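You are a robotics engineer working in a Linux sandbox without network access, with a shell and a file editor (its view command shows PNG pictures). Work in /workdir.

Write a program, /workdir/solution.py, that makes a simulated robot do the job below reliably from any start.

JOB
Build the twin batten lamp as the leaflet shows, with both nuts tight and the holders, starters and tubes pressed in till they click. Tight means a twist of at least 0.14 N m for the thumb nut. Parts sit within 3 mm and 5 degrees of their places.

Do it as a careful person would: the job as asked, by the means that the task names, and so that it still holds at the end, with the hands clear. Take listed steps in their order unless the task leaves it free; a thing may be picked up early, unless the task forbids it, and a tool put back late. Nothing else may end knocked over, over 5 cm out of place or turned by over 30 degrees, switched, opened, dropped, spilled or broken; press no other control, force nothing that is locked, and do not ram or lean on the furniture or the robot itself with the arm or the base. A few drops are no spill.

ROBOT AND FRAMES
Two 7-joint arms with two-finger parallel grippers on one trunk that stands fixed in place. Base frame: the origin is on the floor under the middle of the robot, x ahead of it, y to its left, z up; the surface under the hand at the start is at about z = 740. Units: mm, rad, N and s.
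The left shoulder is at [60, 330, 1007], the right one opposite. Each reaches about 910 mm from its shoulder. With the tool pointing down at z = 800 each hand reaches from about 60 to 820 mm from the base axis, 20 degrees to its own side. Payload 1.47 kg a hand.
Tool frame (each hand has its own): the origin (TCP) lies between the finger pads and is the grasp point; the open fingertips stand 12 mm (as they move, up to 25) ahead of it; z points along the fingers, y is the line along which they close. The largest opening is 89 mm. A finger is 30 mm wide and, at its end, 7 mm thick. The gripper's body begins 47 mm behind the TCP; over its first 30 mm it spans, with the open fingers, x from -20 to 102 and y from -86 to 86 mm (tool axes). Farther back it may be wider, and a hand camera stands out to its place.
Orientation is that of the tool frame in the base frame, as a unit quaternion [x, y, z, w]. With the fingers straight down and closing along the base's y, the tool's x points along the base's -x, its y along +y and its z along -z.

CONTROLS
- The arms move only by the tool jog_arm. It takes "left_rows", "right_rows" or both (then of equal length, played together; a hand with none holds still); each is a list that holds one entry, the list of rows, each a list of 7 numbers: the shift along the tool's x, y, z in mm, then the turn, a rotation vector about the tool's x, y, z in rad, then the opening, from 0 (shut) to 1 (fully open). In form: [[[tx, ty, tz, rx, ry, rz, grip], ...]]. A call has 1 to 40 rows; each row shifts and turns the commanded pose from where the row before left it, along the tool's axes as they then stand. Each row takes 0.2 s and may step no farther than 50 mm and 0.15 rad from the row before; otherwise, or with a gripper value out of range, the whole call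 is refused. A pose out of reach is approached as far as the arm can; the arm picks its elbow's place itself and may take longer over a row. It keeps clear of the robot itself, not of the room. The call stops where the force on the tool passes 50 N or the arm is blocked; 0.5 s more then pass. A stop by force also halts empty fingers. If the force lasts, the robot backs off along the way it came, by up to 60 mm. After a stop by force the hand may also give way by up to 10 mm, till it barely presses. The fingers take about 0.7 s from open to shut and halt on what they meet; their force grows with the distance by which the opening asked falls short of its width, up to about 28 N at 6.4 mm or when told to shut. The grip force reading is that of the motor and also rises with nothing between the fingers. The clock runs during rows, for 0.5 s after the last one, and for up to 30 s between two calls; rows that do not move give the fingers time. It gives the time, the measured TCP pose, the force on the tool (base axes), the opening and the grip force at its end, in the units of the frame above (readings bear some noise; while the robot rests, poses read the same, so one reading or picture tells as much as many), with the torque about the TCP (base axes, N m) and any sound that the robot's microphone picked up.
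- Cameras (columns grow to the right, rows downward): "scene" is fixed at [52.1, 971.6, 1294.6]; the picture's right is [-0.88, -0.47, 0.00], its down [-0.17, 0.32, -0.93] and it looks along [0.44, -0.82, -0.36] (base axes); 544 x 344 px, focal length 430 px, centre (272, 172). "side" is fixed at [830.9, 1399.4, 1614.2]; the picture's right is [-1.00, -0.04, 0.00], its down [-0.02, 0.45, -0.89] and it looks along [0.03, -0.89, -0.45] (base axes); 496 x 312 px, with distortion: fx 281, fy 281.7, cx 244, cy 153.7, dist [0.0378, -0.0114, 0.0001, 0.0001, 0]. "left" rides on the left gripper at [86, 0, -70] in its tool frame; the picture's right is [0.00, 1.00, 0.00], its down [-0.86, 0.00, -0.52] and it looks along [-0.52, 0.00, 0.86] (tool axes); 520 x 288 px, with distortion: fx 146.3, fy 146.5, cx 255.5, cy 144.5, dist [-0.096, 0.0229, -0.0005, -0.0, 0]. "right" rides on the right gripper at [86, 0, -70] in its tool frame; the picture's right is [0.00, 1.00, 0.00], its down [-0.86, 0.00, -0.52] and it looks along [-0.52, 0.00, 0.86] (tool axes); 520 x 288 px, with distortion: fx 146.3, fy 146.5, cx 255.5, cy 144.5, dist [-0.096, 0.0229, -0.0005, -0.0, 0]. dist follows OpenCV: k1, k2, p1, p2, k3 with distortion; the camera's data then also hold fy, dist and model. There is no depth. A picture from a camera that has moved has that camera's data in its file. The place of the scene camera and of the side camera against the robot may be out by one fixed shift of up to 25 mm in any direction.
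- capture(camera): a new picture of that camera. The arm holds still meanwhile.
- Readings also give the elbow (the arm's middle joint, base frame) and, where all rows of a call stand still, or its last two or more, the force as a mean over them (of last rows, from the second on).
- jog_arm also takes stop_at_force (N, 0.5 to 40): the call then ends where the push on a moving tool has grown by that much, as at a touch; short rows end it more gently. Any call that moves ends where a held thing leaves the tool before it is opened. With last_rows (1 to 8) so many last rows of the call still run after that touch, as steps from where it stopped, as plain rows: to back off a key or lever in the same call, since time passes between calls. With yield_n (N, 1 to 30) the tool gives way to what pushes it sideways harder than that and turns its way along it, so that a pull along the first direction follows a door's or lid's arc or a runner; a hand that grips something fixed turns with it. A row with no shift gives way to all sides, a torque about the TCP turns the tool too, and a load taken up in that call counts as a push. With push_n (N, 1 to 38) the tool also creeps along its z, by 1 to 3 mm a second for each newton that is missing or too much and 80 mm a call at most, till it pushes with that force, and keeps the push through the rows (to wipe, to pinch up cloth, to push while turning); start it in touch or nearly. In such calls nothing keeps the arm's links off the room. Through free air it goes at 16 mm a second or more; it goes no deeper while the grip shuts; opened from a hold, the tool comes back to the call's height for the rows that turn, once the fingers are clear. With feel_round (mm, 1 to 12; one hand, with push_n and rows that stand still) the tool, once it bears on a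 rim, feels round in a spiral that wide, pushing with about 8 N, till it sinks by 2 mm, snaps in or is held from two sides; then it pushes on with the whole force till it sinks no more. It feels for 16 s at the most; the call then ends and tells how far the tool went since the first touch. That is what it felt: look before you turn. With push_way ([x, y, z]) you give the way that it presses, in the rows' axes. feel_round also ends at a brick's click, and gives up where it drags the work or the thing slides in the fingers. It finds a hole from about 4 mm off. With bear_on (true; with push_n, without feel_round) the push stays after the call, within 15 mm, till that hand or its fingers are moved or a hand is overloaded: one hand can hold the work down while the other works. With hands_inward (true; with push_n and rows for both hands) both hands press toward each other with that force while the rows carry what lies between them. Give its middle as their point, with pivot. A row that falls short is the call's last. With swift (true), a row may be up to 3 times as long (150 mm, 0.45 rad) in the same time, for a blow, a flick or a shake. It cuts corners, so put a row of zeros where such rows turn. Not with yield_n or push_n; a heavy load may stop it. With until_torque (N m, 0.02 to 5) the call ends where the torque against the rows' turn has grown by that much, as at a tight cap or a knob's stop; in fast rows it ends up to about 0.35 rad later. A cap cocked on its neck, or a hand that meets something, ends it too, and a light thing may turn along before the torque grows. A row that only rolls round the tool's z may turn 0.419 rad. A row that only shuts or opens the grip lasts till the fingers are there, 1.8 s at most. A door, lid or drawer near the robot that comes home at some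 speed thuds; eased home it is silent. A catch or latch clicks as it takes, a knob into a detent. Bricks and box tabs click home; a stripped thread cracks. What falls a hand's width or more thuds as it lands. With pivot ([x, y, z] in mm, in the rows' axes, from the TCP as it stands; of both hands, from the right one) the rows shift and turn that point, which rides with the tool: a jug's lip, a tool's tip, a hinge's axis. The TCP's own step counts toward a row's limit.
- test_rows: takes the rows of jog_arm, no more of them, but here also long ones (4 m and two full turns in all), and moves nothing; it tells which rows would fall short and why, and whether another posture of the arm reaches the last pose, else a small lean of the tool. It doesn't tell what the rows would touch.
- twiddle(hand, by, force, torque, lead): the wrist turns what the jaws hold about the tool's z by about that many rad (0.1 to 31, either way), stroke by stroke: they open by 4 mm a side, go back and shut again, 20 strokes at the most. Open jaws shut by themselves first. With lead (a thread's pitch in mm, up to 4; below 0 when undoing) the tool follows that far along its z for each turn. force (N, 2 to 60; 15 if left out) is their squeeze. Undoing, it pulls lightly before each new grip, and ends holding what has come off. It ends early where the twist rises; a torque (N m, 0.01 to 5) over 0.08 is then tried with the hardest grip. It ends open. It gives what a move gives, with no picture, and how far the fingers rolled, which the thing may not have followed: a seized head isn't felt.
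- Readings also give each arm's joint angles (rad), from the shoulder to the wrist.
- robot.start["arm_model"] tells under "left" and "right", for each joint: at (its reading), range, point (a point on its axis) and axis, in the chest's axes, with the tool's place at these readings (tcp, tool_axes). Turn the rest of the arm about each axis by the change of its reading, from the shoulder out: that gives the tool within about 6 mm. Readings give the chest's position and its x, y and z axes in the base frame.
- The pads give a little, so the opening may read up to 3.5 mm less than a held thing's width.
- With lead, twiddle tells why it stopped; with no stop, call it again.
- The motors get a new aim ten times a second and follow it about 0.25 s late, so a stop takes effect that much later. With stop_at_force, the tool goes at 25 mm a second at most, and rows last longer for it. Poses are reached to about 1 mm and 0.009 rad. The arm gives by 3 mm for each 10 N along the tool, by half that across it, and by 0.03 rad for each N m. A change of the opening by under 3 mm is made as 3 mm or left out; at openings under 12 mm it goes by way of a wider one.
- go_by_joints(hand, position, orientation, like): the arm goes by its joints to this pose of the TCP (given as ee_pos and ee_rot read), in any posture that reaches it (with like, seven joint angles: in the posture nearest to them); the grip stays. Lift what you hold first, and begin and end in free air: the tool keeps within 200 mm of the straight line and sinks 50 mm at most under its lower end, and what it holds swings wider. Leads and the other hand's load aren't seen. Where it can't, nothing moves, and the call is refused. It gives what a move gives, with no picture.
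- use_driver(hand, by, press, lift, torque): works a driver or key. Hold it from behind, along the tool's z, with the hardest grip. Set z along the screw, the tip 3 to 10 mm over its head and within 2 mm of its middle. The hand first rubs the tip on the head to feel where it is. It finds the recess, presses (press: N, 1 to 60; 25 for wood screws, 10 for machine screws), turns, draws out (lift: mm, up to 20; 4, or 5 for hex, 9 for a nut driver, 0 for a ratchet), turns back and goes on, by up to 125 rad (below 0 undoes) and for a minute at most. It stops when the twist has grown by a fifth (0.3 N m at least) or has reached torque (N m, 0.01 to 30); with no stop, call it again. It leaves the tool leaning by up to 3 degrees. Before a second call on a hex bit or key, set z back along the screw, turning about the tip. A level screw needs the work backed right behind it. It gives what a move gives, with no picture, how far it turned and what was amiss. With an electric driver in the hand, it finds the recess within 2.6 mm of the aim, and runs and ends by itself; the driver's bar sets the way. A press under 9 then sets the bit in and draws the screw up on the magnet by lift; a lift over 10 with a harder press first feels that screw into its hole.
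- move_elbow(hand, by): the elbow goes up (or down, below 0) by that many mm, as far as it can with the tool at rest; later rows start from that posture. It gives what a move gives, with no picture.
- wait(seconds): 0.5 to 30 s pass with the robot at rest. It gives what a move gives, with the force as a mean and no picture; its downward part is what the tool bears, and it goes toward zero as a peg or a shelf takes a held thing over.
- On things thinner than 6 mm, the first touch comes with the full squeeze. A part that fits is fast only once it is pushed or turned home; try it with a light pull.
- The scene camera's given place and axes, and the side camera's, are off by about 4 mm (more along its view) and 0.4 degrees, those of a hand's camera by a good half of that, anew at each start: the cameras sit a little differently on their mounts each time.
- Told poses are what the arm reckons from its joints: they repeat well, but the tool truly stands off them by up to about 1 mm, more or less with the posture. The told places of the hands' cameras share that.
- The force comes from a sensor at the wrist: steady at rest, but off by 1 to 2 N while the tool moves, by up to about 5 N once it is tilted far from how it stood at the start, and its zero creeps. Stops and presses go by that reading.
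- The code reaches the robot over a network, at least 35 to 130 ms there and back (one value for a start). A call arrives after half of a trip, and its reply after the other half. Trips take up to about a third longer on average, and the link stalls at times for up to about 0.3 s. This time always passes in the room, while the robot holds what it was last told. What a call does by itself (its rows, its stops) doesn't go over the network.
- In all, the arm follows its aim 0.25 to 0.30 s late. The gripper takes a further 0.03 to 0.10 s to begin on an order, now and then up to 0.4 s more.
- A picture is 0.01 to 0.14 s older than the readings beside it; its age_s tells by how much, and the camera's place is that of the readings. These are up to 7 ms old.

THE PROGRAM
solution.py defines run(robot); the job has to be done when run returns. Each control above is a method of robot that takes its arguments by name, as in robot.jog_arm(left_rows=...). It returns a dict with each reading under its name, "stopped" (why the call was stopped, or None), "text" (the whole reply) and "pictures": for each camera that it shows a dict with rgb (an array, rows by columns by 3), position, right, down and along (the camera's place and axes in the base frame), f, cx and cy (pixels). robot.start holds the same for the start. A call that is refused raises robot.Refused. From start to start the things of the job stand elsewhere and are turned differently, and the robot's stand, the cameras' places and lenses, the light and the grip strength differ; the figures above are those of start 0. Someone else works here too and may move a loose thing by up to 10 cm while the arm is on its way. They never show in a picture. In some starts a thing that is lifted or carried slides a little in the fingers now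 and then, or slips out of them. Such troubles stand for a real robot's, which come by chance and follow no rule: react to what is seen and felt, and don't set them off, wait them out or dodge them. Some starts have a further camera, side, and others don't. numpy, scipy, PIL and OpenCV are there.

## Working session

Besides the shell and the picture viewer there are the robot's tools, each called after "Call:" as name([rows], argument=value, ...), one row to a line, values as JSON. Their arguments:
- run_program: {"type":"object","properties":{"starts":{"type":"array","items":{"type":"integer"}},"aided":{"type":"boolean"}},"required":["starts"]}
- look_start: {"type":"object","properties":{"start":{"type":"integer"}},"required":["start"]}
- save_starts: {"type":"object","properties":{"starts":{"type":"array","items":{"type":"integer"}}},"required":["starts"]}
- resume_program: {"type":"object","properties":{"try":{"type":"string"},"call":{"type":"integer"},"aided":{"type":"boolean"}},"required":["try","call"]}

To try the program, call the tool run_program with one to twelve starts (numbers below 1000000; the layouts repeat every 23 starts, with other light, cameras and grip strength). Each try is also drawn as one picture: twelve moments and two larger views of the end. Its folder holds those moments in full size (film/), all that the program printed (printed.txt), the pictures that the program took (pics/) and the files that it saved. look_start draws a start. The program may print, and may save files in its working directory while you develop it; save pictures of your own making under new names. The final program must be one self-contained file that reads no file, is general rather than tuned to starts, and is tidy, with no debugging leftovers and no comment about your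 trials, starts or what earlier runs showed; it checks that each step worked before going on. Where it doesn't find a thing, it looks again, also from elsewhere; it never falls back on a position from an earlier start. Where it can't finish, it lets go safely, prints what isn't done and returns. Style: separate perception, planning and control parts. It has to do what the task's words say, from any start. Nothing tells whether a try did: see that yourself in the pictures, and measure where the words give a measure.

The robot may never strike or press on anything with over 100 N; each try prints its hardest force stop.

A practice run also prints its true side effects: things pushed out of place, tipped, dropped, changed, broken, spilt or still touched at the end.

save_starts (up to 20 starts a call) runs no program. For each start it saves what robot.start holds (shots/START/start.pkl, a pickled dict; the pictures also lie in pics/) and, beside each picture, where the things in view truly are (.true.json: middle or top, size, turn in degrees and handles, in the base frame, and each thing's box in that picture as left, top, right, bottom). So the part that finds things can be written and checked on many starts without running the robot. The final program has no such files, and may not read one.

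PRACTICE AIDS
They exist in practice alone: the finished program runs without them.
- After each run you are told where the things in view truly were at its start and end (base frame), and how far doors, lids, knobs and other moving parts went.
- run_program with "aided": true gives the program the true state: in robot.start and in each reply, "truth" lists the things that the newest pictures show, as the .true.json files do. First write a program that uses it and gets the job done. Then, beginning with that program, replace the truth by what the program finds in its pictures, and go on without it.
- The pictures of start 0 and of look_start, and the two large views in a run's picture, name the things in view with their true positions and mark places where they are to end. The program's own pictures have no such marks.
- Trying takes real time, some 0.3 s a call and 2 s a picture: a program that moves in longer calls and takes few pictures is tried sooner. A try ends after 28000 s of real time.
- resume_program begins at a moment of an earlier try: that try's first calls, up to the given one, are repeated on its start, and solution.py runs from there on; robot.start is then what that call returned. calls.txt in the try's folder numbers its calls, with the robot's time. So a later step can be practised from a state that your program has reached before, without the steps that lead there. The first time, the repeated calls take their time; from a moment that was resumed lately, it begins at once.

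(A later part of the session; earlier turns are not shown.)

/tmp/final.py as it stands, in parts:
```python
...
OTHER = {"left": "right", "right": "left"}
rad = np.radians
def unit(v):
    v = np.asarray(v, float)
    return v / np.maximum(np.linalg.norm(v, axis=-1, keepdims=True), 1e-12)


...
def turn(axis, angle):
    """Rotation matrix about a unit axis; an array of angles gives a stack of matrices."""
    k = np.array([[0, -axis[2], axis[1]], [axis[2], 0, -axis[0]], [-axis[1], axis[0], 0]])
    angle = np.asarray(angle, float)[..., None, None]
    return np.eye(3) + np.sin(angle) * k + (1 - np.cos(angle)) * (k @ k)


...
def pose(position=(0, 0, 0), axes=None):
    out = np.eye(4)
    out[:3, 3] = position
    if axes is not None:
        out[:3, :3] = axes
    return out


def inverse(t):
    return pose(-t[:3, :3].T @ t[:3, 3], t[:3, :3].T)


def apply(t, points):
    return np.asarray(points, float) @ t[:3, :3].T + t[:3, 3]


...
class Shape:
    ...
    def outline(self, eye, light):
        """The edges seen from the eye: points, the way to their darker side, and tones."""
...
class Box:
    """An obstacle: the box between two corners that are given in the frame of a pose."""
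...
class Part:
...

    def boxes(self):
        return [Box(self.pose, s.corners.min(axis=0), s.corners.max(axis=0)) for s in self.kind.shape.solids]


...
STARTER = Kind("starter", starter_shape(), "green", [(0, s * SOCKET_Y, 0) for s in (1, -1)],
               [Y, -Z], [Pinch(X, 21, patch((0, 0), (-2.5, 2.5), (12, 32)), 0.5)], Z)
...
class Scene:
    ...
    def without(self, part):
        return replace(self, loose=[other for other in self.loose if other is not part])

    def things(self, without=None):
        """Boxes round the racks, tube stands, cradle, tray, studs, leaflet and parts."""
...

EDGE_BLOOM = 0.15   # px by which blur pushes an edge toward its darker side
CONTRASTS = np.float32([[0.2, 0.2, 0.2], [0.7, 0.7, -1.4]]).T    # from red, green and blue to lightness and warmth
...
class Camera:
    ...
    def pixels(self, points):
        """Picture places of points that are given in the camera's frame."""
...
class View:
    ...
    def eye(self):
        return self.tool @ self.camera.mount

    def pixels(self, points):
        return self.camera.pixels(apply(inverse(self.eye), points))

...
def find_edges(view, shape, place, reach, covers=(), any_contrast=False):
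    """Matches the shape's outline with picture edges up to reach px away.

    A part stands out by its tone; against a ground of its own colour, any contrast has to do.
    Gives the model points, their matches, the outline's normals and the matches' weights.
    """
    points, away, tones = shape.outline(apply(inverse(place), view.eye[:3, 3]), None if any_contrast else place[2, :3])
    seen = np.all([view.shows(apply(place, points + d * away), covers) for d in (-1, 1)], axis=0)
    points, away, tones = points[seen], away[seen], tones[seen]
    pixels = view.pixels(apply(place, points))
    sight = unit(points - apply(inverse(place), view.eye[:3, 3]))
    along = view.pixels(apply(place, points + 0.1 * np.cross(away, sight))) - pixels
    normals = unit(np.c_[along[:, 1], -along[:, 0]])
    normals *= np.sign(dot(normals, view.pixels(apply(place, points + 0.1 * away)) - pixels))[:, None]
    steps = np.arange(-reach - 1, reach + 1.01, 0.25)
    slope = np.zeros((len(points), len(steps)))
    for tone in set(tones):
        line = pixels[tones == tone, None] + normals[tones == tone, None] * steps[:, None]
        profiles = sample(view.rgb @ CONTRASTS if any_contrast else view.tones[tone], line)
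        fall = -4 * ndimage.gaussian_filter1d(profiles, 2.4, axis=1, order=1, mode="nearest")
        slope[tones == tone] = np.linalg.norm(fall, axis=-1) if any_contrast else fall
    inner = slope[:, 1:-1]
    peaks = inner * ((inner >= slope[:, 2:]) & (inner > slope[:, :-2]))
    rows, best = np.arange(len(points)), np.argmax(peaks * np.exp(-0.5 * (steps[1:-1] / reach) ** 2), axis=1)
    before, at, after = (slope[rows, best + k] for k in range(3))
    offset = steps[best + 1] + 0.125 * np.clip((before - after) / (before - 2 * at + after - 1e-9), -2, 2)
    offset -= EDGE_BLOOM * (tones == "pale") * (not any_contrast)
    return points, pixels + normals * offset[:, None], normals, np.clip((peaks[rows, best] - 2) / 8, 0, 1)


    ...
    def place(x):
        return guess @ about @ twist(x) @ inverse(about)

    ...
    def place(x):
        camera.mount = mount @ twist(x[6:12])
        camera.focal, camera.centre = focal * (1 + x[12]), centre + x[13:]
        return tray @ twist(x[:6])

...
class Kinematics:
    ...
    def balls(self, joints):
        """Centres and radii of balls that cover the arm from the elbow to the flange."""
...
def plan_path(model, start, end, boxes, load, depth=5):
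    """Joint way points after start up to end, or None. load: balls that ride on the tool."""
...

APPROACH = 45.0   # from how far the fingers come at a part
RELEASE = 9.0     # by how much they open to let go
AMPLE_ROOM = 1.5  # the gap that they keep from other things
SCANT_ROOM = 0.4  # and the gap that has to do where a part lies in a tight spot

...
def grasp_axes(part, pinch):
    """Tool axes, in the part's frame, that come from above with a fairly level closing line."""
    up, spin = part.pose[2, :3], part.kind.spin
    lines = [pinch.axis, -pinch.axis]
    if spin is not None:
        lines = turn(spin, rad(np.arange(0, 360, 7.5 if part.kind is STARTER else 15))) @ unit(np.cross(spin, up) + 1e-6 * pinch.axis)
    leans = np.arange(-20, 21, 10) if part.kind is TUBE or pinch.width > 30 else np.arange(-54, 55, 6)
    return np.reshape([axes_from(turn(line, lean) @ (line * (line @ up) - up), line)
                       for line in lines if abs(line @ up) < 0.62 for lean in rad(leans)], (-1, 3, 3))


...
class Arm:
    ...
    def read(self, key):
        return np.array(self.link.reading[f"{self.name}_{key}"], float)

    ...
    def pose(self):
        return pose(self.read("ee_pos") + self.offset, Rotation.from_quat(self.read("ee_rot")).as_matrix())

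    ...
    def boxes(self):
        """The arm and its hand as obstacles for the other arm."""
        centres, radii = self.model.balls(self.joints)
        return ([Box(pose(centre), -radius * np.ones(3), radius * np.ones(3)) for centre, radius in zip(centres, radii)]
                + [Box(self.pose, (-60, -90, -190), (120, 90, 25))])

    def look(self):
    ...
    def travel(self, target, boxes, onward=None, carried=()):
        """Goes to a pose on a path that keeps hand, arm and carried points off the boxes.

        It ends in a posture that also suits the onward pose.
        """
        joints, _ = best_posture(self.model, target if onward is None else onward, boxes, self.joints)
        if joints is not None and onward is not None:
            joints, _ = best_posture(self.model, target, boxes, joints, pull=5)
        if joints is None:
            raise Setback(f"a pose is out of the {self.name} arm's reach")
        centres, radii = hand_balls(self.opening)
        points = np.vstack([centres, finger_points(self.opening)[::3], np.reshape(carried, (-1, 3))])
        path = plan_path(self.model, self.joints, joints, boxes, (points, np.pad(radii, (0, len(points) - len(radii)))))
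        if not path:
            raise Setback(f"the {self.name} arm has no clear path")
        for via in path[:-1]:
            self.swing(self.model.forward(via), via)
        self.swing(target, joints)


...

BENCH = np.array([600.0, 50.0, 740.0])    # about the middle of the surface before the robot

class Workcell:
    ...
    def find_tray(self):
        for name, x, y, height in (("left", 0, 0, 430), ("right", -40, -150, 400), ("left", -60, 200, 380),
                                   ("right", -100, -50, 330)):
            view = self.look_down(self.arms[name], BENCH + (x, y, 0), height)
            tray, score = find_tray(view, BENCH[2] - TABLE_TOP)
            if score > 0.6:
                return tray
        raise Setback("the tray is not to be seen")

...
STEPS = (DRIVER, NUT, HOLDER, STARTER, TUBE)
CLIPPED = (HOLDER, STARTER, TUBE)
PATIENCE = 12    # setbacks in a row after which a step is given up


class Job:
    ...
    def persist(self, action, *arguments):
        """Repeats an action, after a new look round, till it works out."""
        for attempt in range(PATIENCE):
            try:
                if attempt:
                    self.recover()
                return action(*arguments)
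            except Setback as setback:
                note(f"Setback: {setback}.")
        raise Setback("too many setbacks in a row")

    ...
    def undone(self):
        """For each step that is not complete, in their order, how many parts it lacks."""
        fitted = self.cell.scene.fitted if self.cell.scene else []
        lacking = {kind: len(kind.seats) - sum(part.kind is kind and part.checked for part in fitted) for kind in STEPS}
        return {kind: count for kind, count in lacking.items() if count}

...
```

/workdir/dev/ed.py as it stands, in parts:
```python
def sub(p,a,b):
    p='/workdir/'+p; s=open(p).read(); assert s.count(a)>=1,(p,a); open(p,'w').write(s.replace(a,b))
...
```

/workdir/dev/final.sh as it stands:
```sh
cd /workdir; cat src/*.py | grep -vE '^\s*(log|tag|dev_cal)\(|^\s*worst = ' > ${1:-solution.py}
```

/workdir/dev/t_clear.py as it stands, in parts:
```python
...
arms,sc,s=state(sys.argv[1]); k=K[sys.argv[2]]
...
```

```bash
cd /workdir; grep -n "without\|\.boxes(self.part\|\.boxes(part\|covers(part\|covers(on_tray\|\.things(" src/*.py | cut -c1-170
```

```text
src/c_kit.py:207:    def without(self, part):
src/c_kit.py:210:    def things(self, without=None):
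src/c_kit.py:220:                + [box for part in self.loose + self.fitted if part is not without for box in part.boxes()])
src/c_kit.py:222:    def boxes(self, without=None):
src/c_kit.py:225:                Box(self.board, (-110, -430, -60), (220, 430, BOARD_TOP))] + self.things(without)
src/c_kit.py:241:    def covers(self, without=None, on_tray=False):
src/c_kit.py:243:        covers = [part.cover for part in self.loose + self.fitted if part is not without]
src/d2_find.py:107:                          scene.covers(on_tray=on_tray), on_tray)
src/d2_find.py:164:    kind, covers, boxes = part.kind, scene.covers(part, on_tray), scene.boxes(part)
src/d2_find.py:210:                           scene.covers(part), any_contrast, level)
src/g_transfers.py:56:    boxes, grasps = scene.boxes(without=part), []
src/g_transfers.py:93:    """The best way to take a part to one of the goals without letting go of it, or None."""
src/g_transfers.py:94:    boxes, options, postures = scene.boxes(without=part), [], {}
src/g_transfers.py:147:    room = np.min([box.distance(spots) for box in scene.things(without=part)], axis=0) - radius
src/g_transfers.py:157:    return np.ptp(scene.ground(points)) == 0 and min(box.distance(points).min() for box in scene.things()) > 15
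src/g_transfers.py:170:    rest, options = scene.without(part), []
src/g_transfers.py:188:        if near and plan_grasps(part, part.kind.pinches, scene.without(other), SCANT_ROOM):
src/i_cell.py:18:    def boxes(self, arm, without=None):
src/i_cell.py:22:        return (self.scene.boxes(without) if self.scene else unknown) + self.arms[OTHER[arm.name]].boxes()
src/j_skills.py:130:        place, boxes = self.scene.tray @ self.goal, self.scene.boxes(self.part)
src/j_skills.py:171:        side = sides[np.argmax(hand_room(tools, self.grasp.width, self.scene.boxes(self.part)))]
```

```bash
cd /workdir; python3 - <<'E'
exec(open('/workdir/dev/ed.py').read())
import glob,re
sub('src/c_kit.py','''    def without(self, part):
''','''    def without(self, part):
        """The scene as it is once a loose part has been taken out of it."""
''')
sub('src/c_kit.py','def things(self, without=None)','def things(self)')
sub('src/c_kit.py','self.fitted if part is not without for box','self.fitted for box')
sub('src/c_kit.py','def boxes(self, without=None)','def boxes(self)')
sub('src/c_kit.py','self.things(without)','self.things()')
sub('src/c_kit.py','def covers(self, without=None, on_tray=False)','def covers(self, on_tray=False)')
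sub('src/c_kit.py','self.loose + self.fitted if part is not without]','self.loose + self.fitted]')
sub('src/d2_find.py','scene.covers(on_tray=on_tray)','scene.covers(on_tray)')
sub('src/d2_find.py','''    kind, covers, boxes = part.kind, scene.covers(part, on_tray), scene.boxes(part)
''','''    kind, rest = part.kind, scene.without(part)
    covers, boxes = rest.covers(on_tray), rest.boxes()
''')
sub('src/d2_find.py','scene.covers(part), any_contrast','scene.without(part).covers(), any_contrast')
sub('src/g_transfers.py','scene.boxes(without=part)','scene.without(part).boxes()')
sub('src/g_transfers.py','scene.things(without=part)','scene.without(part).things()')
sub('src/i_cell.py','''    def boxes(self, arm, without=None):''','''    def boxes(self, arm, held=None):''')
sub('src/i_cell.py','''        return (self.scene.boxes(without) if self.scene else unknown) + self.arms[OTHER[arm.name]].boxes()''','''        bench = self.scene.without(held).boxes() if self.scene else unknown
        return bench + self.arms[OTHER[arm.name]].boxes()''')
sub('src/j_skills.py','self.scene.boxes(self.part)','self.scene.without(self.part).boxes()')
sub('src/g_transfers.py','''        lines = turn(spin, rad(np.arange(0, 360, 7.5 if part.kind is STARTER else 15))) @ unit(np.cross(spin, up) + 1e-6 * pinch.axis)
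''','''        level = unit(np.cross(spin, up) + 1e-6 * pinch.axis)
        lines = turn(spin, rad(np.arange(0, 360, 7.5 if part.kind is STARTER else 15))) @ level
''')
sub('src/d1_vision.py','''EDGE_BLOOM = 0.15   # px''','''EDGE_BLOOM = 0.15    # px''')
sub('src/d1_vision.py','''    points, away, tones = shape.outline(apply(inverse(place), view.eye[:3, 3]), None if any_contrast else place[2, :3])
''','''    eye = apply(inverse(place), view.eye[:3, 3])
    points, away, tones = shape.outline(eye, None if any_contrast else place[2, :3])
''')
sub('src/d1_vision.py','''    sight = unit(points - apply(inverse(place), view.eye[:3, 3]))
    along = view.pixels(apply(place, points + 0.1 * np.cross(away, sight))) - pixels
''','''    along = view.pixels(apply(place, points + 0.1 * np.cross(away, unit(points - eye)))) - pixels
''')
sub('src/h_arm.py','''        centres, radii = self.model.balls(self.joints)
        return ([Box(pose(centre), -radius * np.ones(3), radius * np.ones(3)) for centre, radius in zip(centres, radii)]
                + [Box(self.pose, (-60, -90, -190), (120, 90, 25))])
''','''        links = [Box(pose(centre), np.full(3, -radius), np.full(3, radius))
                 for centre, radius in zip(*self.model.balls(self.joints))]
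        return links + [Box(self.pose, (-60, -90, -190), (120, 90, 25))]
''')
sub('src/h_arm.py','''        path = plan_path(self.model, self.joints, joints, boxes, (points, np.pad(radii, (0, len(points) - len(radii)))))
''','''        load = points, np.pad(radii, (0, len(points) - len(radii)))
        path = plan_path(self.model, self.joints, joints, boxes, load)
''')
sub('src/k_job.py','''        fitted = self.cell.scene.fitted if self.cell.scene else []
        lacking = {kind: len(kind.seats) - sum(part.kind is kind and part.checked for part in fitted) for kind in STEPS}
''','''        scene = self.cell.scene
        done = [part.kind for part in scene.fitted if part.checked] if scene else []
        lacking = {kind: len(kind.seats) - done.count(kind) for kind in STEPS}
''')
sub('src/k_job.py','''PATIENCE = 12    # setbacks in a row after which a step is given up
''','''PATIENCE = 12    # setbacks in a row after which a step is given up
SETBACKS = (Setback, ValueError, cv2.error)    # the last two: a fit or plan that has nothing to go by
''')
sub('src/k_job.py','except Setback as setback','except SETBACKS as setback')
sub('src/i_cell.py','BENCH = np.array([600.0, 50.0, 740.0])','BENCH = np.array([600.0, 0.0, 740.0])')
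sub('src/i_cell.py','''(("left", 0, 0, 430), ("right", -40, -150, 400), ("left", -60, 200, 380),
                                   ("right", -100, -50, 330))''','''(("left", 0, 50, 430), ("right", -40, -100, 400), ("left", -60, 250, 380),
                                   ("right", -100, 0, 330))''')
sub('src/g_transfers.py','''APPROACH = 45.0   # from how far the fingers come at a part
RELEASE = 9.0     # by how much they open to let go
AMPLE_ROOM = 1.5  # the gap that they keep from other things
SCANT_ROOM = 0.4  # and''','''APPROACH = 45.0     # from how far the fingers come at a part
RELEASE = 9.0       # by how much they open to let go
AMPLE_ROOM = 1.5    # the gap that they keep from other things
SCANT_ROOM = 0.4    # and''')
for i,f in enumerate(sorted(glob.glob('src/*.py'))):
    s=open(f).read().strip('\n')+'\n'
    if i: s='\n\n'+s
    else: s='''"""Builds the twin batten lamp in the leaflet's order: driver, nuts, holders, starters, tubes.

Perception fits models of the tray and the parts to the edges in the hand cameras' pictures.
Planning chooses grasps, places to lay a part down anew, arm postures and clear paths.
Control carries each step out by touch and checks it by grip, height, click, twist and sight.
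After any setback the bench is looked over again and the work goes on from what is seen.
"""
'''+s
    open(f,'w').write(s)
E
sh dev/final.sh /tmp/final.py; python3 dev/lint.py /tmp/final.py; awk 'length>116{print FNR": "length}' /tmp/final.py; sh dev/x.sh; python3 dev/lint.py; OMP_NUM_THREADS=1 python3 dev/t_clear.py 018s41:673 starter | tail -5; OMP_NUM_THREADS=1 timeout 300 python3 dev/t_false.py holder 017s7:92,018s31:719
```

```text
unused ['__doc__'] []
745: 119
1819: 117
unused ['__doc__'] []
12.953898906707764
right light tube [123.  -1.   2.] None [[  -0.705    0.707    0.06  -250.   ]
 [  -0.704   -0.707    0.06     0.   ]
 [   0.085   -0.       0.996  -20.029]
 [   0.       0.       0.       1.   ]] 2.132726168669131
017s7:92 False 0.0 0.0 [ 123. -117.   -7.] False []
018s31:719 False 0.0 0.58 [   4. -174.   15.] (array([552., -96., 761.]), 90) [(543, -101, 761)]
```

Call:
run_program(starts=[46,47,48,49,50,51,52,53,54,55,56,57], aided=false)

```text
start 46: the program ran to its end; ended at 1341 s after 603 calls; force stops 0; side effects: none; picture: runs/019_start46/film.png
truly, at the start (base frame, mm): lamp driver middle [416.0, 386.0, 764.0], turned 149.0 degrees; thumb nut middle [584.0, 476.0, 764.0], turned 110.0 degrees; thumb nut middle [620.0, 369.0, 764.0], turned 58.0 degrees; tube holder middle [404.0, -128.0, 747.0], turned 40.0 degrees; tube holder middle [441.0, -359.0, 761.0], turned 124.0 degrees; tube holder middle [461.0, -311.0, 761.0], turned 52.0 degrees; tube holder middle [421.0, -169.0, 747.0], turned -89.0 degrees; starter middle [648.0, -281.0, 765.0], turned -117.0 degrees; starter middle [686.0, -190.0, 765.0], turned -141.0 degrees; light tube middle [668.0, 60.0, 770.0], turned -90.0 degrees; light tube middle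 [720.0, 60.0, 770.0], turned -90.0 degrees; batten tray middle [545.0, 60.0, 767.0], turned -90.0 degrees; batten kit board middle [600.0, 60.0, 755.0], turned -90.0 degrees
truly, at the end (base frame, mm): lamp driver middle [546.0, 59.0, 781.0], turned -90.0 degrees; thumb nut middle [546.0, 114.0, 790.0], turned 109.0 degrees; thumb nut middle [545.0, 6.0, 790.0], turned -125.0 degrees; tube holder middle [500.0, 213.0, 783.0], turned 90.0 degrees; tube holder middle [500.0, -93.0, 783.0], turned -91.0 degrees; tube holder middle [592.0, -93.0, 782.0], turned -90.0 degrees; tube holder middle [592.0, 213.0, 783.0], turned 89.0 degrees; starter middle [545.0, -52.0, 781.0], turned 91.0 degrees; starter middle [546.0, 172.0, 781.0], turned -92.0 degrees; light tube middle [500.0, 60.0, 795.0], turned -90.0 degrees; light tube middle [592.0, 60.0, 795.0], turned -90.0 degrees
Fitted: lamp driver.
Fitted: thumb nut.
Fitted: thumb nut.
Fitted: tube holder.
Fitted: tube holder.
Fitted: tube holder.
Fitted: tube holder.
Fitted: starter.
Fitted: starter.
Fitted: light tube.
Fitted: light tube.
The lamp is built.

start 47: the program ran to its end; ended at 1948 s after 985 calls; force stops 0; side effects: none; picture: runs/019_start47/film.png
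truly, at the start (base frame, mm): lamp driver middle [489.0, 355.0, 767.0], turned 57.0 degrees; thumb nut middle [663.0, 431.0, 763.0], turned 98.0 degrees; thumb nut middle [707.0, 319.0, 763.0], turned -171.0 degrees; tube holder middle [492.0, -163.0, 761.0], turned -96.0 degrees; tube holder middle [466.0, -55.0, 753.0], turned -180.0 degrees; tube holder middle [501.0, -259.0, 761.0], turned 146.0 degrees; tube holder middle [504.0, -322.0, 761.0], turned 153.0 degrees; starter middle [677.0, -371.0, 764.0], turned 116.0 degrees; starter middle [707.0, -312.0, 764.0], turned 92.0 degrees; light tube middle [718.0, 10.0, 770.0], turned -90.0 degrees; light tube middle [770.0, 10.0, 770.0], turned -90.0 degrees; batten tray middle [595.0, 10.0, 767.0], turned -90.0 degrees; batten kit board middle [650.0, 10.0, 755.0], turned -90.0 degrees
truly, at the end (base frame, mm): lamp driver middle [596.0, 9.0, 781.0], turned 90.0 degrees; thumb nut middle [595.0, 63.0, 790.0], turned 98.0 degrees; thumb nut middle [595.0, -45.0, 790.0], turned -129.0 degrees; tube holder middle [550.0, 162.0, 783.0], turned 90.0 degrees; tube holder middle [549.0, -144.0, 783.0], turned -91.0 degrees; tube holder middle [641.0, -143.0, 783.0], turned -90.0 degrees; tube holder middle [642.0, 162.0, 783.0], turned 90.0 degrees; starter middle [595.0, -103.0, 781.0], turned -91.0 degrees; starter middle [595.0, 121.0, 781.0], turned -90.0 degrees; light tube middle [549.0, 9.0, 795.0], turned -90.0 degrees; light tube middle [641.0, 10.0, 795.0], turned -90.0 degrees
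Fitted: lamp driver.
Fitted: thumb nut.
Fitted: thumb nut.
Fitted: tube holder.
Fitted: tube holder.
Fitted: tube holder.
Setback: the left arm was stopped: stopped (left hand): the held thing left the tool; the commanded pose is now the measured one.
Fitted: tube holder.
Setback: the right arm was stopped: stopped (right hand): the held thing left the tool; the commanded pose is now the measured one.
Setback: the right arm has no clear path.
Fitted: starter.
Setback: the starter does not go into its seat.
Setback: the starter sits badly in the fingers.
Fitted: starter.
Fitted: light tube.
Setback: the left hand lost its part.
Fitted: light tube.
The lamp is built.

start 48: the program ran to its end; ended at 1392 s after 639 calls; force stops 0; side effects: none; picture: runs/019_start48/film.png
truly, at the start (base frame, mm): lamp driver middle [520.0, 282.0, 764.0], turned -120.0 degrees; thumb nut middle [785.0, 230.0, 764.0], turned -17.0 degrees; thumb nut middle [762.0, 314.0, 764.0], turned 101.0 degrees; tube holder middle [604.0, -413.0, 761.0], turned -16.0 degrees; tube holder middle [527.0, -102.0, 757.0], turned 180.0 degrees; tube holder middle [651.0, -334.0, 761.0], turned 16.0 degrees; tube holder middle [540.0, -353.0, 761.0], turned -128.0 degrees; starter middle [746.0, -240.0, 765.0], turned 169.0 degrees; starter middle [692.0, -191.0, 765.0], turned -152.0 degrees; light tube middle [768.0, 10.0, 770.0], turned -90.0 degrees; light tube middle [820.0, 10.0, 770.0], turned -90.0 degrees; batten tray middle [645.0, 10.0, 767.0], turned -90.0 degrees; batten kit board middle [700.0, 10.0, 755.0], turned -90.0 degrees
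truly, at the end (base frame, mm): lamp driver middle [646.0, 10.0, 781.0], turned 90.0 degrees; thumb nut middle [646.0, 64.0, 790.0], turned 55.0 degrees; thumb nut middle [646.0, -44.0, 790.0], turned -147.0 degrees; tube holder middle [600.0, -143.0, 783.0], turned -91.0 degrees; tube holder middle [600.0, 163.0, 783.0], turned 90.0 degrees; tube holder middle [692.0, -143.0, 783.0], turned -90.0 degrees; tube holder middle [692.0, 163.0, 783.0], turned 91.0 degrees; starter middle [646.0, 122.0, 781.0], turned -90.0 degrees; starter middle [646.0, -102.0, 781.0], turned 90.0 degrees; light tube middle [600.0, 10.0, 795.0], turned 90.0 degrees; light tube middle [692.0, 10.0, 795.0], turned -90.0 degrees
Fitted: lamp driver.
Fitted: thumb nut.
Setback: the thumb nut sits badly in the fingers.
Setback: the thumb nut sits badly in the fingers.
Fitted: thumb nut.
Fitted: tube holder.
Fitted: tube holder.
Fitted: tube holder.
Fitted: tube holder.
Fitted: starter.
Setback: the starter is not where it was.
Fitted: starter.
Fitted: light tube.
Fitted: light tube.
The lamp is built.

start 49: the program ran to its end; ended at 1318 s after 591 calls; force stops 0; side effects: none; picture: runs/019_start49/film.png
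truly, at the start (base frame, mm): lamp driver middle [543.0, 387.0, 767.0], turned 80.0 degrees; thumb nut middle [714.0, 391.0, 763.0], turned 164.0 degrees; thumb nut middle [716.0, 324.0, 763.0], turned 123.0 degrees; tube holder middle [550.0, 115.0, 761.0], turned 133.0 degrees; tube holder middle [512.0, -11.0, 752.0], turned -143.0 degrees; tube holder middle [567.0, -291.0, 761.0], turned -93.0 degrees; tube holder middle [640.0, -362.0, 761.0], turned -38.0 degrees; starter middle [652.0, -315.0, 764.0], turned 148.0 degrees; starter middle [652.0, -138.0, 764.0], turned 88.0 degrees; light tube middle [768.0, 60.0, 770.0], turned -90.0 degrees; light tube middle [820.0, 60.0, 770.0], turned -90.0 degrees; batten tray middle [645.0, 60.0, 767.0], turned -90.0 degrees; batten kit board middle [700.0, 60.0, 755.0], turned -90.0 degrees
truly, at the end (base frame, mm): lamp driver middle [647.0, 60.0, 781.0], turned -90.0 degrees; thumb nut middle [646.0, 114.0, 790.0], turned 47.0 degrees; thumb nut middle [646.0, 6.0, 790.0], turned -166.0 degrees; tube holder middle [692.0, -93.0, 783.0], turned -89.0 degrees; tube holder middle [600.0, 213.0, 783.0], turned 90.0 degrees; tube holder middle [600.0, -93.0, 782.0], turned -90.0 degrees; tube holder middle [692.0, 213.0, 782.0], turned 90.0 degrees; starter middle [646.0, -52.0, 781.0], turned -91.0 degrees; starter middle [646.0, 172.0, 781.0], turned -93.0 degrees; light tube middle [600.0, 60.0, 795.0], turned -90.0 degrees; light tube middle [692.0, 60.0, 795.0], turned -90.0 degrees
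Fitted: lamp driver.
Fitted: thumb nut.
Fitted: thumb nut.
Fitted: tube holder.
Fitted: tube holder.
Fitted: tube holder.
Fitted: tube holder.
Fitted: starter.
Fitted: starter.
Fitted: light tube.
Fitted: light tube.
The lamp is built.

start 50: the program ran to its end; ended at 1290 s after 562 calls; force stops 0; side effects: none; picture: runs/019_start50/film.png
truly, at the start (base frame, mm): lamp driver middle [449.0, 39.0, 759.0], turned -76.0 degrees; thumb nut middle [689.0, 266.0, 764.0], turned 80.0 degrees; thumb nut middle [663.0, 370.0, 764.0], turned 32.0 degrees; tube holder middle [459.0, -57.0, 747.0], turned -89.0 degrees; tube holder middle [519.0, -246.0, 761.0], turned 14.0 degrees; tube holder middle [452.0, -279.0, 747.0], turned 121.0 degrees; tube holder middle [456.0, -246.0, 747.0], turned 157.0 degrees; starter middle [609.0, -247.0, 765.0], turned 165.0 degrees; starter middle [717.0, -281.0, 765.0], turned 116.0 degrees; light tube middle [718.0, -40.0, 770.0], turned -90.0 degrees; light tube middle [770.0, -40.0, 770.0], turned -90.0 degrees; batten tray middle [595.0, -40.0, 767.0], turned -90.0 degrees; batten kit board middle [650.0, -40.0, 755.0], turned -90.0 degrees
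truly, at the end (base frame, mm): lamp driver middle [596.0, -40.0, 781.0], turned 90.0 degrees; thumb nut middle [596.0, 13.0, 790.0], turned 96.0 degrees; thumb nut middle [596.0, -95.0, 790.0], turned -149.0 degrees; tube holder middle [550.0, 112.0, 783.0], turned 90.0 degrees; tube holder middle [550.0, -194.0, 783.0], turned -90.0 degrees; tube holder middle [642.0, 112.0, 783.0], turned 90.0 degrees; tube holder middle [642.0, -194.0, 783.0], turned -90.0 degrees; starter middle [595.0, -153.0, 781.0], turned 90.0 degrees; starter middle [596.0, 71.0, 781.0], turned -90.0 degrees; light tube middle [550.0, -41.0, 795.0], turned -90.0 degrees; light tube middle [642.0, -41.0, 795.0], turned -90.0 degrees
Fitted: lamp driver.
Fitted: thumb nut.
Fitted: thumb nut.
Fitted: tube holder.
Fitted: tube holder.
Fitted: tube holder.
Fitted: tube holder.
Fitted: starter.
Fitted: starter.
Fitted: light tube.
Fitted: light tube.
The lamp is built.

start 51: the program ran to its end; ended at 1286 s after 554 calls; force stops 0; side effects: none; picture: runs/019_start51/film.png
truly, at the start (base frame, mm): lamp driver middle [540.0, 279.0, 767.0], turned 96.0 degrees; thumb nut middle [657.0, 317.0, 764.0], turned 104.0 degrees; thumb nut middle [723.0, 449.0, 764.0], turned 52.0 degrees; tube holder middle [508.0, -101.0, 747.0], turned -56.0 degrees; tube holder middle [544.0, -268.0, 761.0], turned 126.0 degrees; tube holder middle [557.0, -133.0, 761.0], turned -118.0 degrees; tube holder middle [624.0, -286.0, 761.0], turned -126.0 degrees; starter middle [708.0, -254.0, 765.0], turned 128.0 degrees; starter middle [749.0, -135.0, 765.0], turned 168.0 degrees; light tube middle [768.0, 110.0, 770.0], turned -90.0 degrees; light tube middle [820.0, 110.0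, 770.0], turned -90.0 degrees; batten tray middle [645.0, 110.0, 767.0], turned -90.0 degrees
truly, at the end (base frame, mm): lamp driver middle [646.0, 109.0, 781.0], turned -90.0 degrees; thumb nut middle [646.0, 56.0, 790.0], turned -119.0 degrees; thumb nut middle [646.0, 164.0, 790.0], turned 123.0 degrees; tube holder middle [600.0, 263.0, 783.0], turned 90.0 degrees; tube holder middle [600.0, -43.0, 783.0], turned -91.0 degrees; tube holder middle [692.0, 263.0, 782.0], turned 90.0 degrees; tube holder middle [692.0, -43.0, 783.0], turned -90.0 degrees; starter middle [646.0, -2.0, 781.0], turned 92.0 degrees; starter middle [646.0, 222.0, 781.0], turned -90.0 degrees; light tube middle [600.0, 110.0, 795.0], turned -90.0 degrees; light tube middle [692.0, 110.0, 795.0], turned -90.0 degrees
Fitted: lamp driver.
Fitted: thumb nut.
Fitted: thumb nut.
Fitted: tube holder.
Fitted: tube holder.
Fitted: tube holder.
Fitted: tube holder.
Fitted: starter.
Fitted: starter.
Fitted: light tube.
Fitted: light tube.
The lamp is built.

start 52: the program ran to its end; ended at 1154 s after 515 calls; force stops 0; side effects: none; picture: runs/019_start52/film.png
truly, at the start (base frame, mm): lamp driver middle [579.0, 493.0, 767.0], turned -177.0 degrees; thumb nut middle [747.0, 370.0, 763.0], turned 47.0 degrees; thumb nut middle [659.0, 381.0, 763.0], turned -177.0 degrees; tube holder middle [498.0, -327.0, 758.0], turned -90.0 degrees; tube holder middle [464.0, -241.0, 747.0], turned -43.0 degrees; tube holder middle [486.0, -106.0, 761.0], turned -173.0 degrees; tube holder middle [542.0, -346.0, 752.0], turned -95.0 degrees; starter middle [662.0, -165.0, 764.0], turned -155.0 degrees; starter middle [619.0, -240.0, 764.0], turned 36.0 degrees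; light tube middle [718.0, 110.0, 770.0], turned -90.0 degrees; light tube middle [770.0, 110.0, 770.0], turned -90.0 degrees; batten tray middle [595.0, 110.0, 767.0], turned -90.0 degrees; batten kit board middle [650.0, 110.0, 755.0], turned -90.0 degrees
truly, at the end (base frame, mm): lamp driver middle [595.0, 109.0, 781.0], turned 90.0 degrees; thumb nut middle [596.0, 56.0, 790.0], turned -180.0 degrees; thumb nut middle [595.0, 164.0, 790.0], turned 61.0 degrees; tube holder middle [642.0, 263.0, 783.0], turned 90.0 degrees; tube holder middle [642.0, -43.0, 782.0], turned -90.0 degrees; tube holder middle [550.0, 263.0, 783.0], turned 91.0 degrees; tube holder middle [550.0, -43.0, 783.0], turned -90.0 degrees; starter middle [596.0, -2.0, 781.0], turned -88.0 degrees; starter middle [595.0, 222.0, 781.0], turned -90.0 degrees; light tube middle [549.0, 110.0, 795.0], turned -90.0 degrees; light tube middle [641.0, 110.0, 795.0], turned -90.0 degrees
Fitted: lamp driver.
Fitted: thumb nut.
Fitted: thumb nut.
Fitted: tube holder.
Fitted: tube holder.
Fitted: tube holder.
Fitted: tube holder.
Fitted: starter.
Fitted: starter.
Fitted: light tube.
Fitted: light tube.
The lamp is built.

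start 53: the program ran to its end; ended at 1273 s after 555 calls; force stops 0; side effects: none; picture: runs/019_start53/film.png
truly, at the start (base frame, mm): lamp driver middle [561.0, 406.0, 767.0], turned 92.0 degrees; thumb nut middle [635.0, 418.0, 764.0], turned -176.0 degrees; thumb nut middle [705.0, 338.0, 764.0], turned 155.0 degrees; tube holder middle [588.0, -208.0, 761.0], turned -90.0 degrees; tube holder middle [507.0, -336.0, 761.0], turned 113.0 degrees; tube holder middle [443.0, -57.0, 747.0], turned -117.0 degrees; tube holder middle [496.0, -163.0, 761.0], turned -54.0 degrees; starter middle [718.0, -202.0, 765.0], turned 134.0 degrees; starter middle [677.0, -312.0, 765.0], turned 130.0 degrees; light tube middle [718.0, 60.0, 770.0], turned -90.0 degrees; light tube middle [770.0, 60.0, 770.0], turned -90.0 degrees; batten tray middle [595.0, 60.0, 767.0], turned -90.0 degrees; batten kit board middle [650.0, 60.0, 755.0], turned -90.0 degrees
truly, at the end (base frame, mm): lamp driver middle [596.0, 60.0, 781.0], turned -90.0 degrees; thumb nut middle [596.0, 114.0, 790.0], turned 61.0 degrees; thumb nut middle [596.0, 6.0, 790.0], turned -150.0 degrees; tube holder middle [642.0, -93.0, 783.0], turned -92.0 degrees; tube holder middle [550.0, -93.0, 783.0], turned -90.0 degrees; tube holder middle [550.0, 213.0, 783.0], turned -90.0 degrees; tube holder middle [642.0, 213.0, 783.0], turned 90.0 degrees; starter middle [596.0, 172.0, 781.0], turned -91.0 degrees; starter middle [596.0, -52.0, 781.0], turned -91.0 degrees; light tube middle [550.0, 60.0, 795.0], turned -90.0 degrees; light tube middle [642.0, 60.0, 795.0], turned -90.0 degrees
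Fitted: lamp driver.
Fitted: thumb nut.
Fitted: thumb nut.
Fitted: tube holder.
Fitted: tube holder.
Fitted: tube holder.
Fitted: tube holder.
Fitted: starter.
Fitted: starter.
Fitted: light tube.
Fitted: light tube.
The lamp is built.

start 54: the program ran to its end; ended at 1233 s after 574 calls; force stops 0; side effects: none; picture: runs/019_start54/film.png
truly, at the start (base frame, mm): lamp driver middle [455.0, 441.0, 767.0], turned -114.0 degrees; thumb nut middle [634.0, 463.0, 763.0], turned 142.0 degrees; thumb nut middle [678.0, 372.0, 763.0], turned 135.0 degrees; tube holder middle [417.0, -39.0, 747.0], turned -67.0 degrees; tube holder middle [429.0, 90.0, 759.0], turned -180.0 degrees; tube holder middle [543.0, -101.0, 761.0], turned -152.0 degrees; tube holder middle [534.0, -310.0, 761.0], turned -62.0 degrees; starter middle [557.0, -240.0, 764.0], turned 27.0 degrees; starter middle [583.0, -316.0, 764.0], turned 38.0 degrees; light tube middle [668.0, 110.0, 770.0], turned -90.0 degrees; light tube middle [720.0, 110.0, 770.0], turned -90.0 degrees; batten tray middle [545.0, 110.0, 767.0], turned -90.0 degrees; batten kit board middle [600.0, 110.0, 755.0], turned -90.0 degrees
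truly, at the end (base frame, mm): lamp driver middle [546.0, 110.0, 781.0], turned -90.0 degrees; thumb nut middle [546.0, 164.0, 790.0], turned 52.0 degrees; thumb nut middle [546.0, 56.0, 790.0], turned -172.0 degrees; tube holder middle [500.0, 263.0, 783.0], turned 90.0 degrees; tube holder middle [592.0, 263.0, 783.0], turned 92.0 degrees; tube holder middle [592.0, -43.0, 783.0], turned -90.0 degrees; tube holder middle [500.0, -43.0, 783.0], turned -91.0 degrees; starter middle [546.0, 222.0, 781.0], turned -91.0 degrees; starter middle [546.0, -2.0, 781.0], turned -90.0 degrees; light tube middle [500.0, 110.0, 795.0], turned 90.0 degrees; light tube middle [592.0, 110.0, 795.0], turned -90.0 degrees
Fitted: lamp driver.
Fitted: thumb nut.
Fitted: thumb nut.
Fitted: tube holder.
Fitted: tube holder.
Fitted: tube holder.
Setback: no tube holder is to be seen.
Fitted: tube holder.
Fitted: starter.
Fitted: starter.
Fitted: light tube.
Fitted: light tube.
The lamp is built.

start 55: the program ran to its end; ended at 1896 s after 1059 calls; force stops 0; side effects: none; picture: runs/019_start55/film.png
truly, at the start (base frame, mm): lamp driver middle [556.0, 326.0, 767.0], turned -105.0 degrees; thumb nut middle [730.0, 292.0, 763.0], turned 6.0 degrees; thumb nut middle [647.0, 254.0, 763.0], turned -172.0 degrees; tube holder middle [497.0, -117.0, 761.0], turned -163.0 degrees; tube holder middle [459.0, -185.0, 752.0], turned -179.0 degrees; tube holder middle [525.0, -412.0, 761.0], turned -141.0 degrees; tube holder middle [467.0, -235.0, 747.0], turned -75.0 degrees; starter middle [736.0, -306.0, 764.0], turned -139.0 degrees; starter middle [596.0, -365.0, 764.0], turned 77.0 degrees; light tube middle [718.0, 10.0, 770.0], turned -90.0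 degrees; light tube middle [770.0, 10.0, 770.0], turned -90.0 degrees; batten tray middle [595.0, 10.0, 767.0], turned -90.0 degrees; batten kit board middle [650.0, 10.0, 755.0], turned -90.0 degrees
truly, at the end (base frame, mm): lamp driver middle [596.0, 9.0, 781.0], turned -90.0 degrees; thumb nut middle [596.0, -45.0, 790.0], turned -127.0 degrees; thumb nut middle [596.0, 63.0, 790.0], turned 102.0 degrees; tube holder middle [643.0, 162.0, 783.0], turned 92.0 degrees; tube holder middle [551.0, 162.0, 782.0], turned 90.0 degrees; tube holder middle [551.0, -143.0, 783.0], turned -88.0 degrees; tube holder middle [642.0, -144.0, 783.0], turned -90.0 degrees; starter middle [596.0, 121.0, 781.0], turned -88.0 degrees; starter middle [596.0, -103.0, 781.0], turned 89.0 degrees; light tube middle [550.0, 9.0, 795.0], turned -90.0 degrees; light tube middle [642.0, 9.0, 795.0], turned -90.0 degrees
Fitted: lamp driver.
Fitted: thumb nut.
Fitted: thumb nut.
Fitted: tube holder.
Fitted: tube holder.
Fitted: tube holder.
Setback: the fingers missed the tube holder.
Fitted: tube holder.
Setback: the starter does not go into its seat.
Fitted: starter.
Fitted: tube holder.
Fitted: tube holder.
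Fitted: tube holder.
Setback: the tube holder is not in its seat.
Fitted: tube holder.
Fitted: starter.
Fitted: starter.
Setback: the left hand lost its part.
Fitted: light tube.
Fitted: light tube.
The lamp is built.

start 56: the program ran to its end; ended at 1238 s after 551 calls; force stops 0; side effects: none; picture: runs/019_start56/film.png
truly, at the start (base frame, mm): lamp driver middle [502.0, 302.0, 767.0], turned -172.0 degrees; thumb nut middle [614.0, 352.0, 764.0], turned 21.0 degrees; thumb nut middle [698.0, 295.0, 764.0], turned 83.0 degrees; tube holder middle [489.0, 54.0, 761.0], turned -175.0 degrees; tube holder middle [489.0, -332.0, 761.0], turned 146.0 degrees; tube holder middle [519.0, -268.0, 761.0], turned 97.0 degrees; tube holder middle [463.0, -131.0, 752.0], turned -171.0 degrees; starter middle [736.0, -273.0, 765.0], turned 136.0 degrees; starter middle [705.0, -368.0, 765.0], turned 158.0 degrees; light tube middle [718.0, -40.0, 770.0], turned -90.0 degrees; light tube middle [770.0, -40.0, 770.0], turned -90.0 degrees; batten tray middle [595.0, -40.0, 767.0], turned -90.0 degrees; batten kit board middle [650.0, -40.0, 755.0], turned -90.0 degrees
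truly, at the end (base frame, mm): lamp driver middle [596.0, -40.0, 781.0], turned 90.0 degrees; thumb nut middle [596.0, -93.0, 790.0], turned -146.0 degrees; thumb nut middle [596.0, 15.0, 790.0], turned 102.0 degrees; tube holder middle [550.0, 114.0, 783.0], turned 89.0 degrees; tube holder middle [550.0, -192.0, 783.0], turned -91.0 degrees; tube holder middle [642.0, 114.0, 783.0], turned 90.0 degrees; tube holder middle [642.0, -192.0, 783.0], turned 90.0 degrees; starter middle [596.0, -151.0, 781.0], turned 88.0 degrees; starter middle [596.0, 73.0, 781.0], turned -90.0 degrees; light tube middle [550.0, -39.0, 795.0], turned 90.0 degrees; light tube middle [642.0, -39.0, 795.0], turned -90.0 degrees
Fitted: lamp driver.
Fitted: thumb nut.
Fitted: thumb nut.
Fitted: tube holder.
Fitted: tube holder.
Fitted: tube holder.
Fitted: tube holder.
Fitted: starter.
Fitted: starter.
Fitted: light tube.
Fitted: light tube.
The lamp is built.

start 57: the program ran to its end; ended at 1248 s after 618 calls; force stops 0; side effects: none; picture: runs/019_start57/film.png
truly, at the start (base frame, mm): lamp driver middle [461.0, 274.0, 767.0], turned 20.0 degrees; thumb nut middle [558.0, 171.0, 764.0], turned -20.0 degrees; thumb nut middle [598.0, 334.0, 764.0], turned -155.0 degrees; tube holder middle [467.0, -408.0, 761.0], turned 76.0 degrees; tube holder middle [445.0, -368.0, 761.0], turned 160.0 degrees; tube holder middle [445.0, -334.0, 761.0], turned -155.0 degrees; tube holder middle [539.0, -429.0, 761.0], turned -61.0 degrees; starter middle [630.0, -316.0, 765.0], turned 145.0 degrees; starter middle [648.0, -264.0, 765.0], turned 67.0 degrees; light tube middle [668.0, -40.0, 770.0], turned -90.0 degrees; light tube middle [720.0, -40.0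, 770.0], turned -90.0 degrees; batten tray middle [545.0, -40.0, 767.0], turned -90.0 degrees; batten kit board middle [600.0, -40.0, 755.0], turned -90.0 degrees
truly, at the end (base frame, mm): lamp driver middle [547.0, -39.0, 781.0], turned 90.0 degrees; thumb nut middle [546.0, -94.0, 790.0], turned -117.0 degrees; thumb nut middle [546.0, 14.0, 790.0], turned 31.0 degrees; tube holder middle [592.0, -193.0, 783.0], turned -90.0 degrees; tube holder middle [592.0, 113.0, 783.0], turned 90.0 degrees; tube holder middle [500.0, 113.0, 782.0], turned 90.0 degrees; tube holder middle [500.0, -192.0, 784.0], turned -90.0 degrees; starter middle [546.0, 72.0, 781.0], turned -89.0 degrees; starter middle [546.0, -152.0, 781.0], turned 87.0 degrees; light tube middle [500.0, -40.0, 795.0], turned 90.0 degrees; light tube middle [592.0, -40.0, 795.0], turned -90.0 degrees
Fitted: lamp driver.
Fitted: thumb nut.
Fitted: thumb nut.
Fitted: tube holder.
Fitted: tube holder.
Fitted: tube holder.
Fitted: tube holder.
Fitted: starter.
Fitted: starter.
Fitted: light tube.
Fitted: light tube.
The lamp is built.
```

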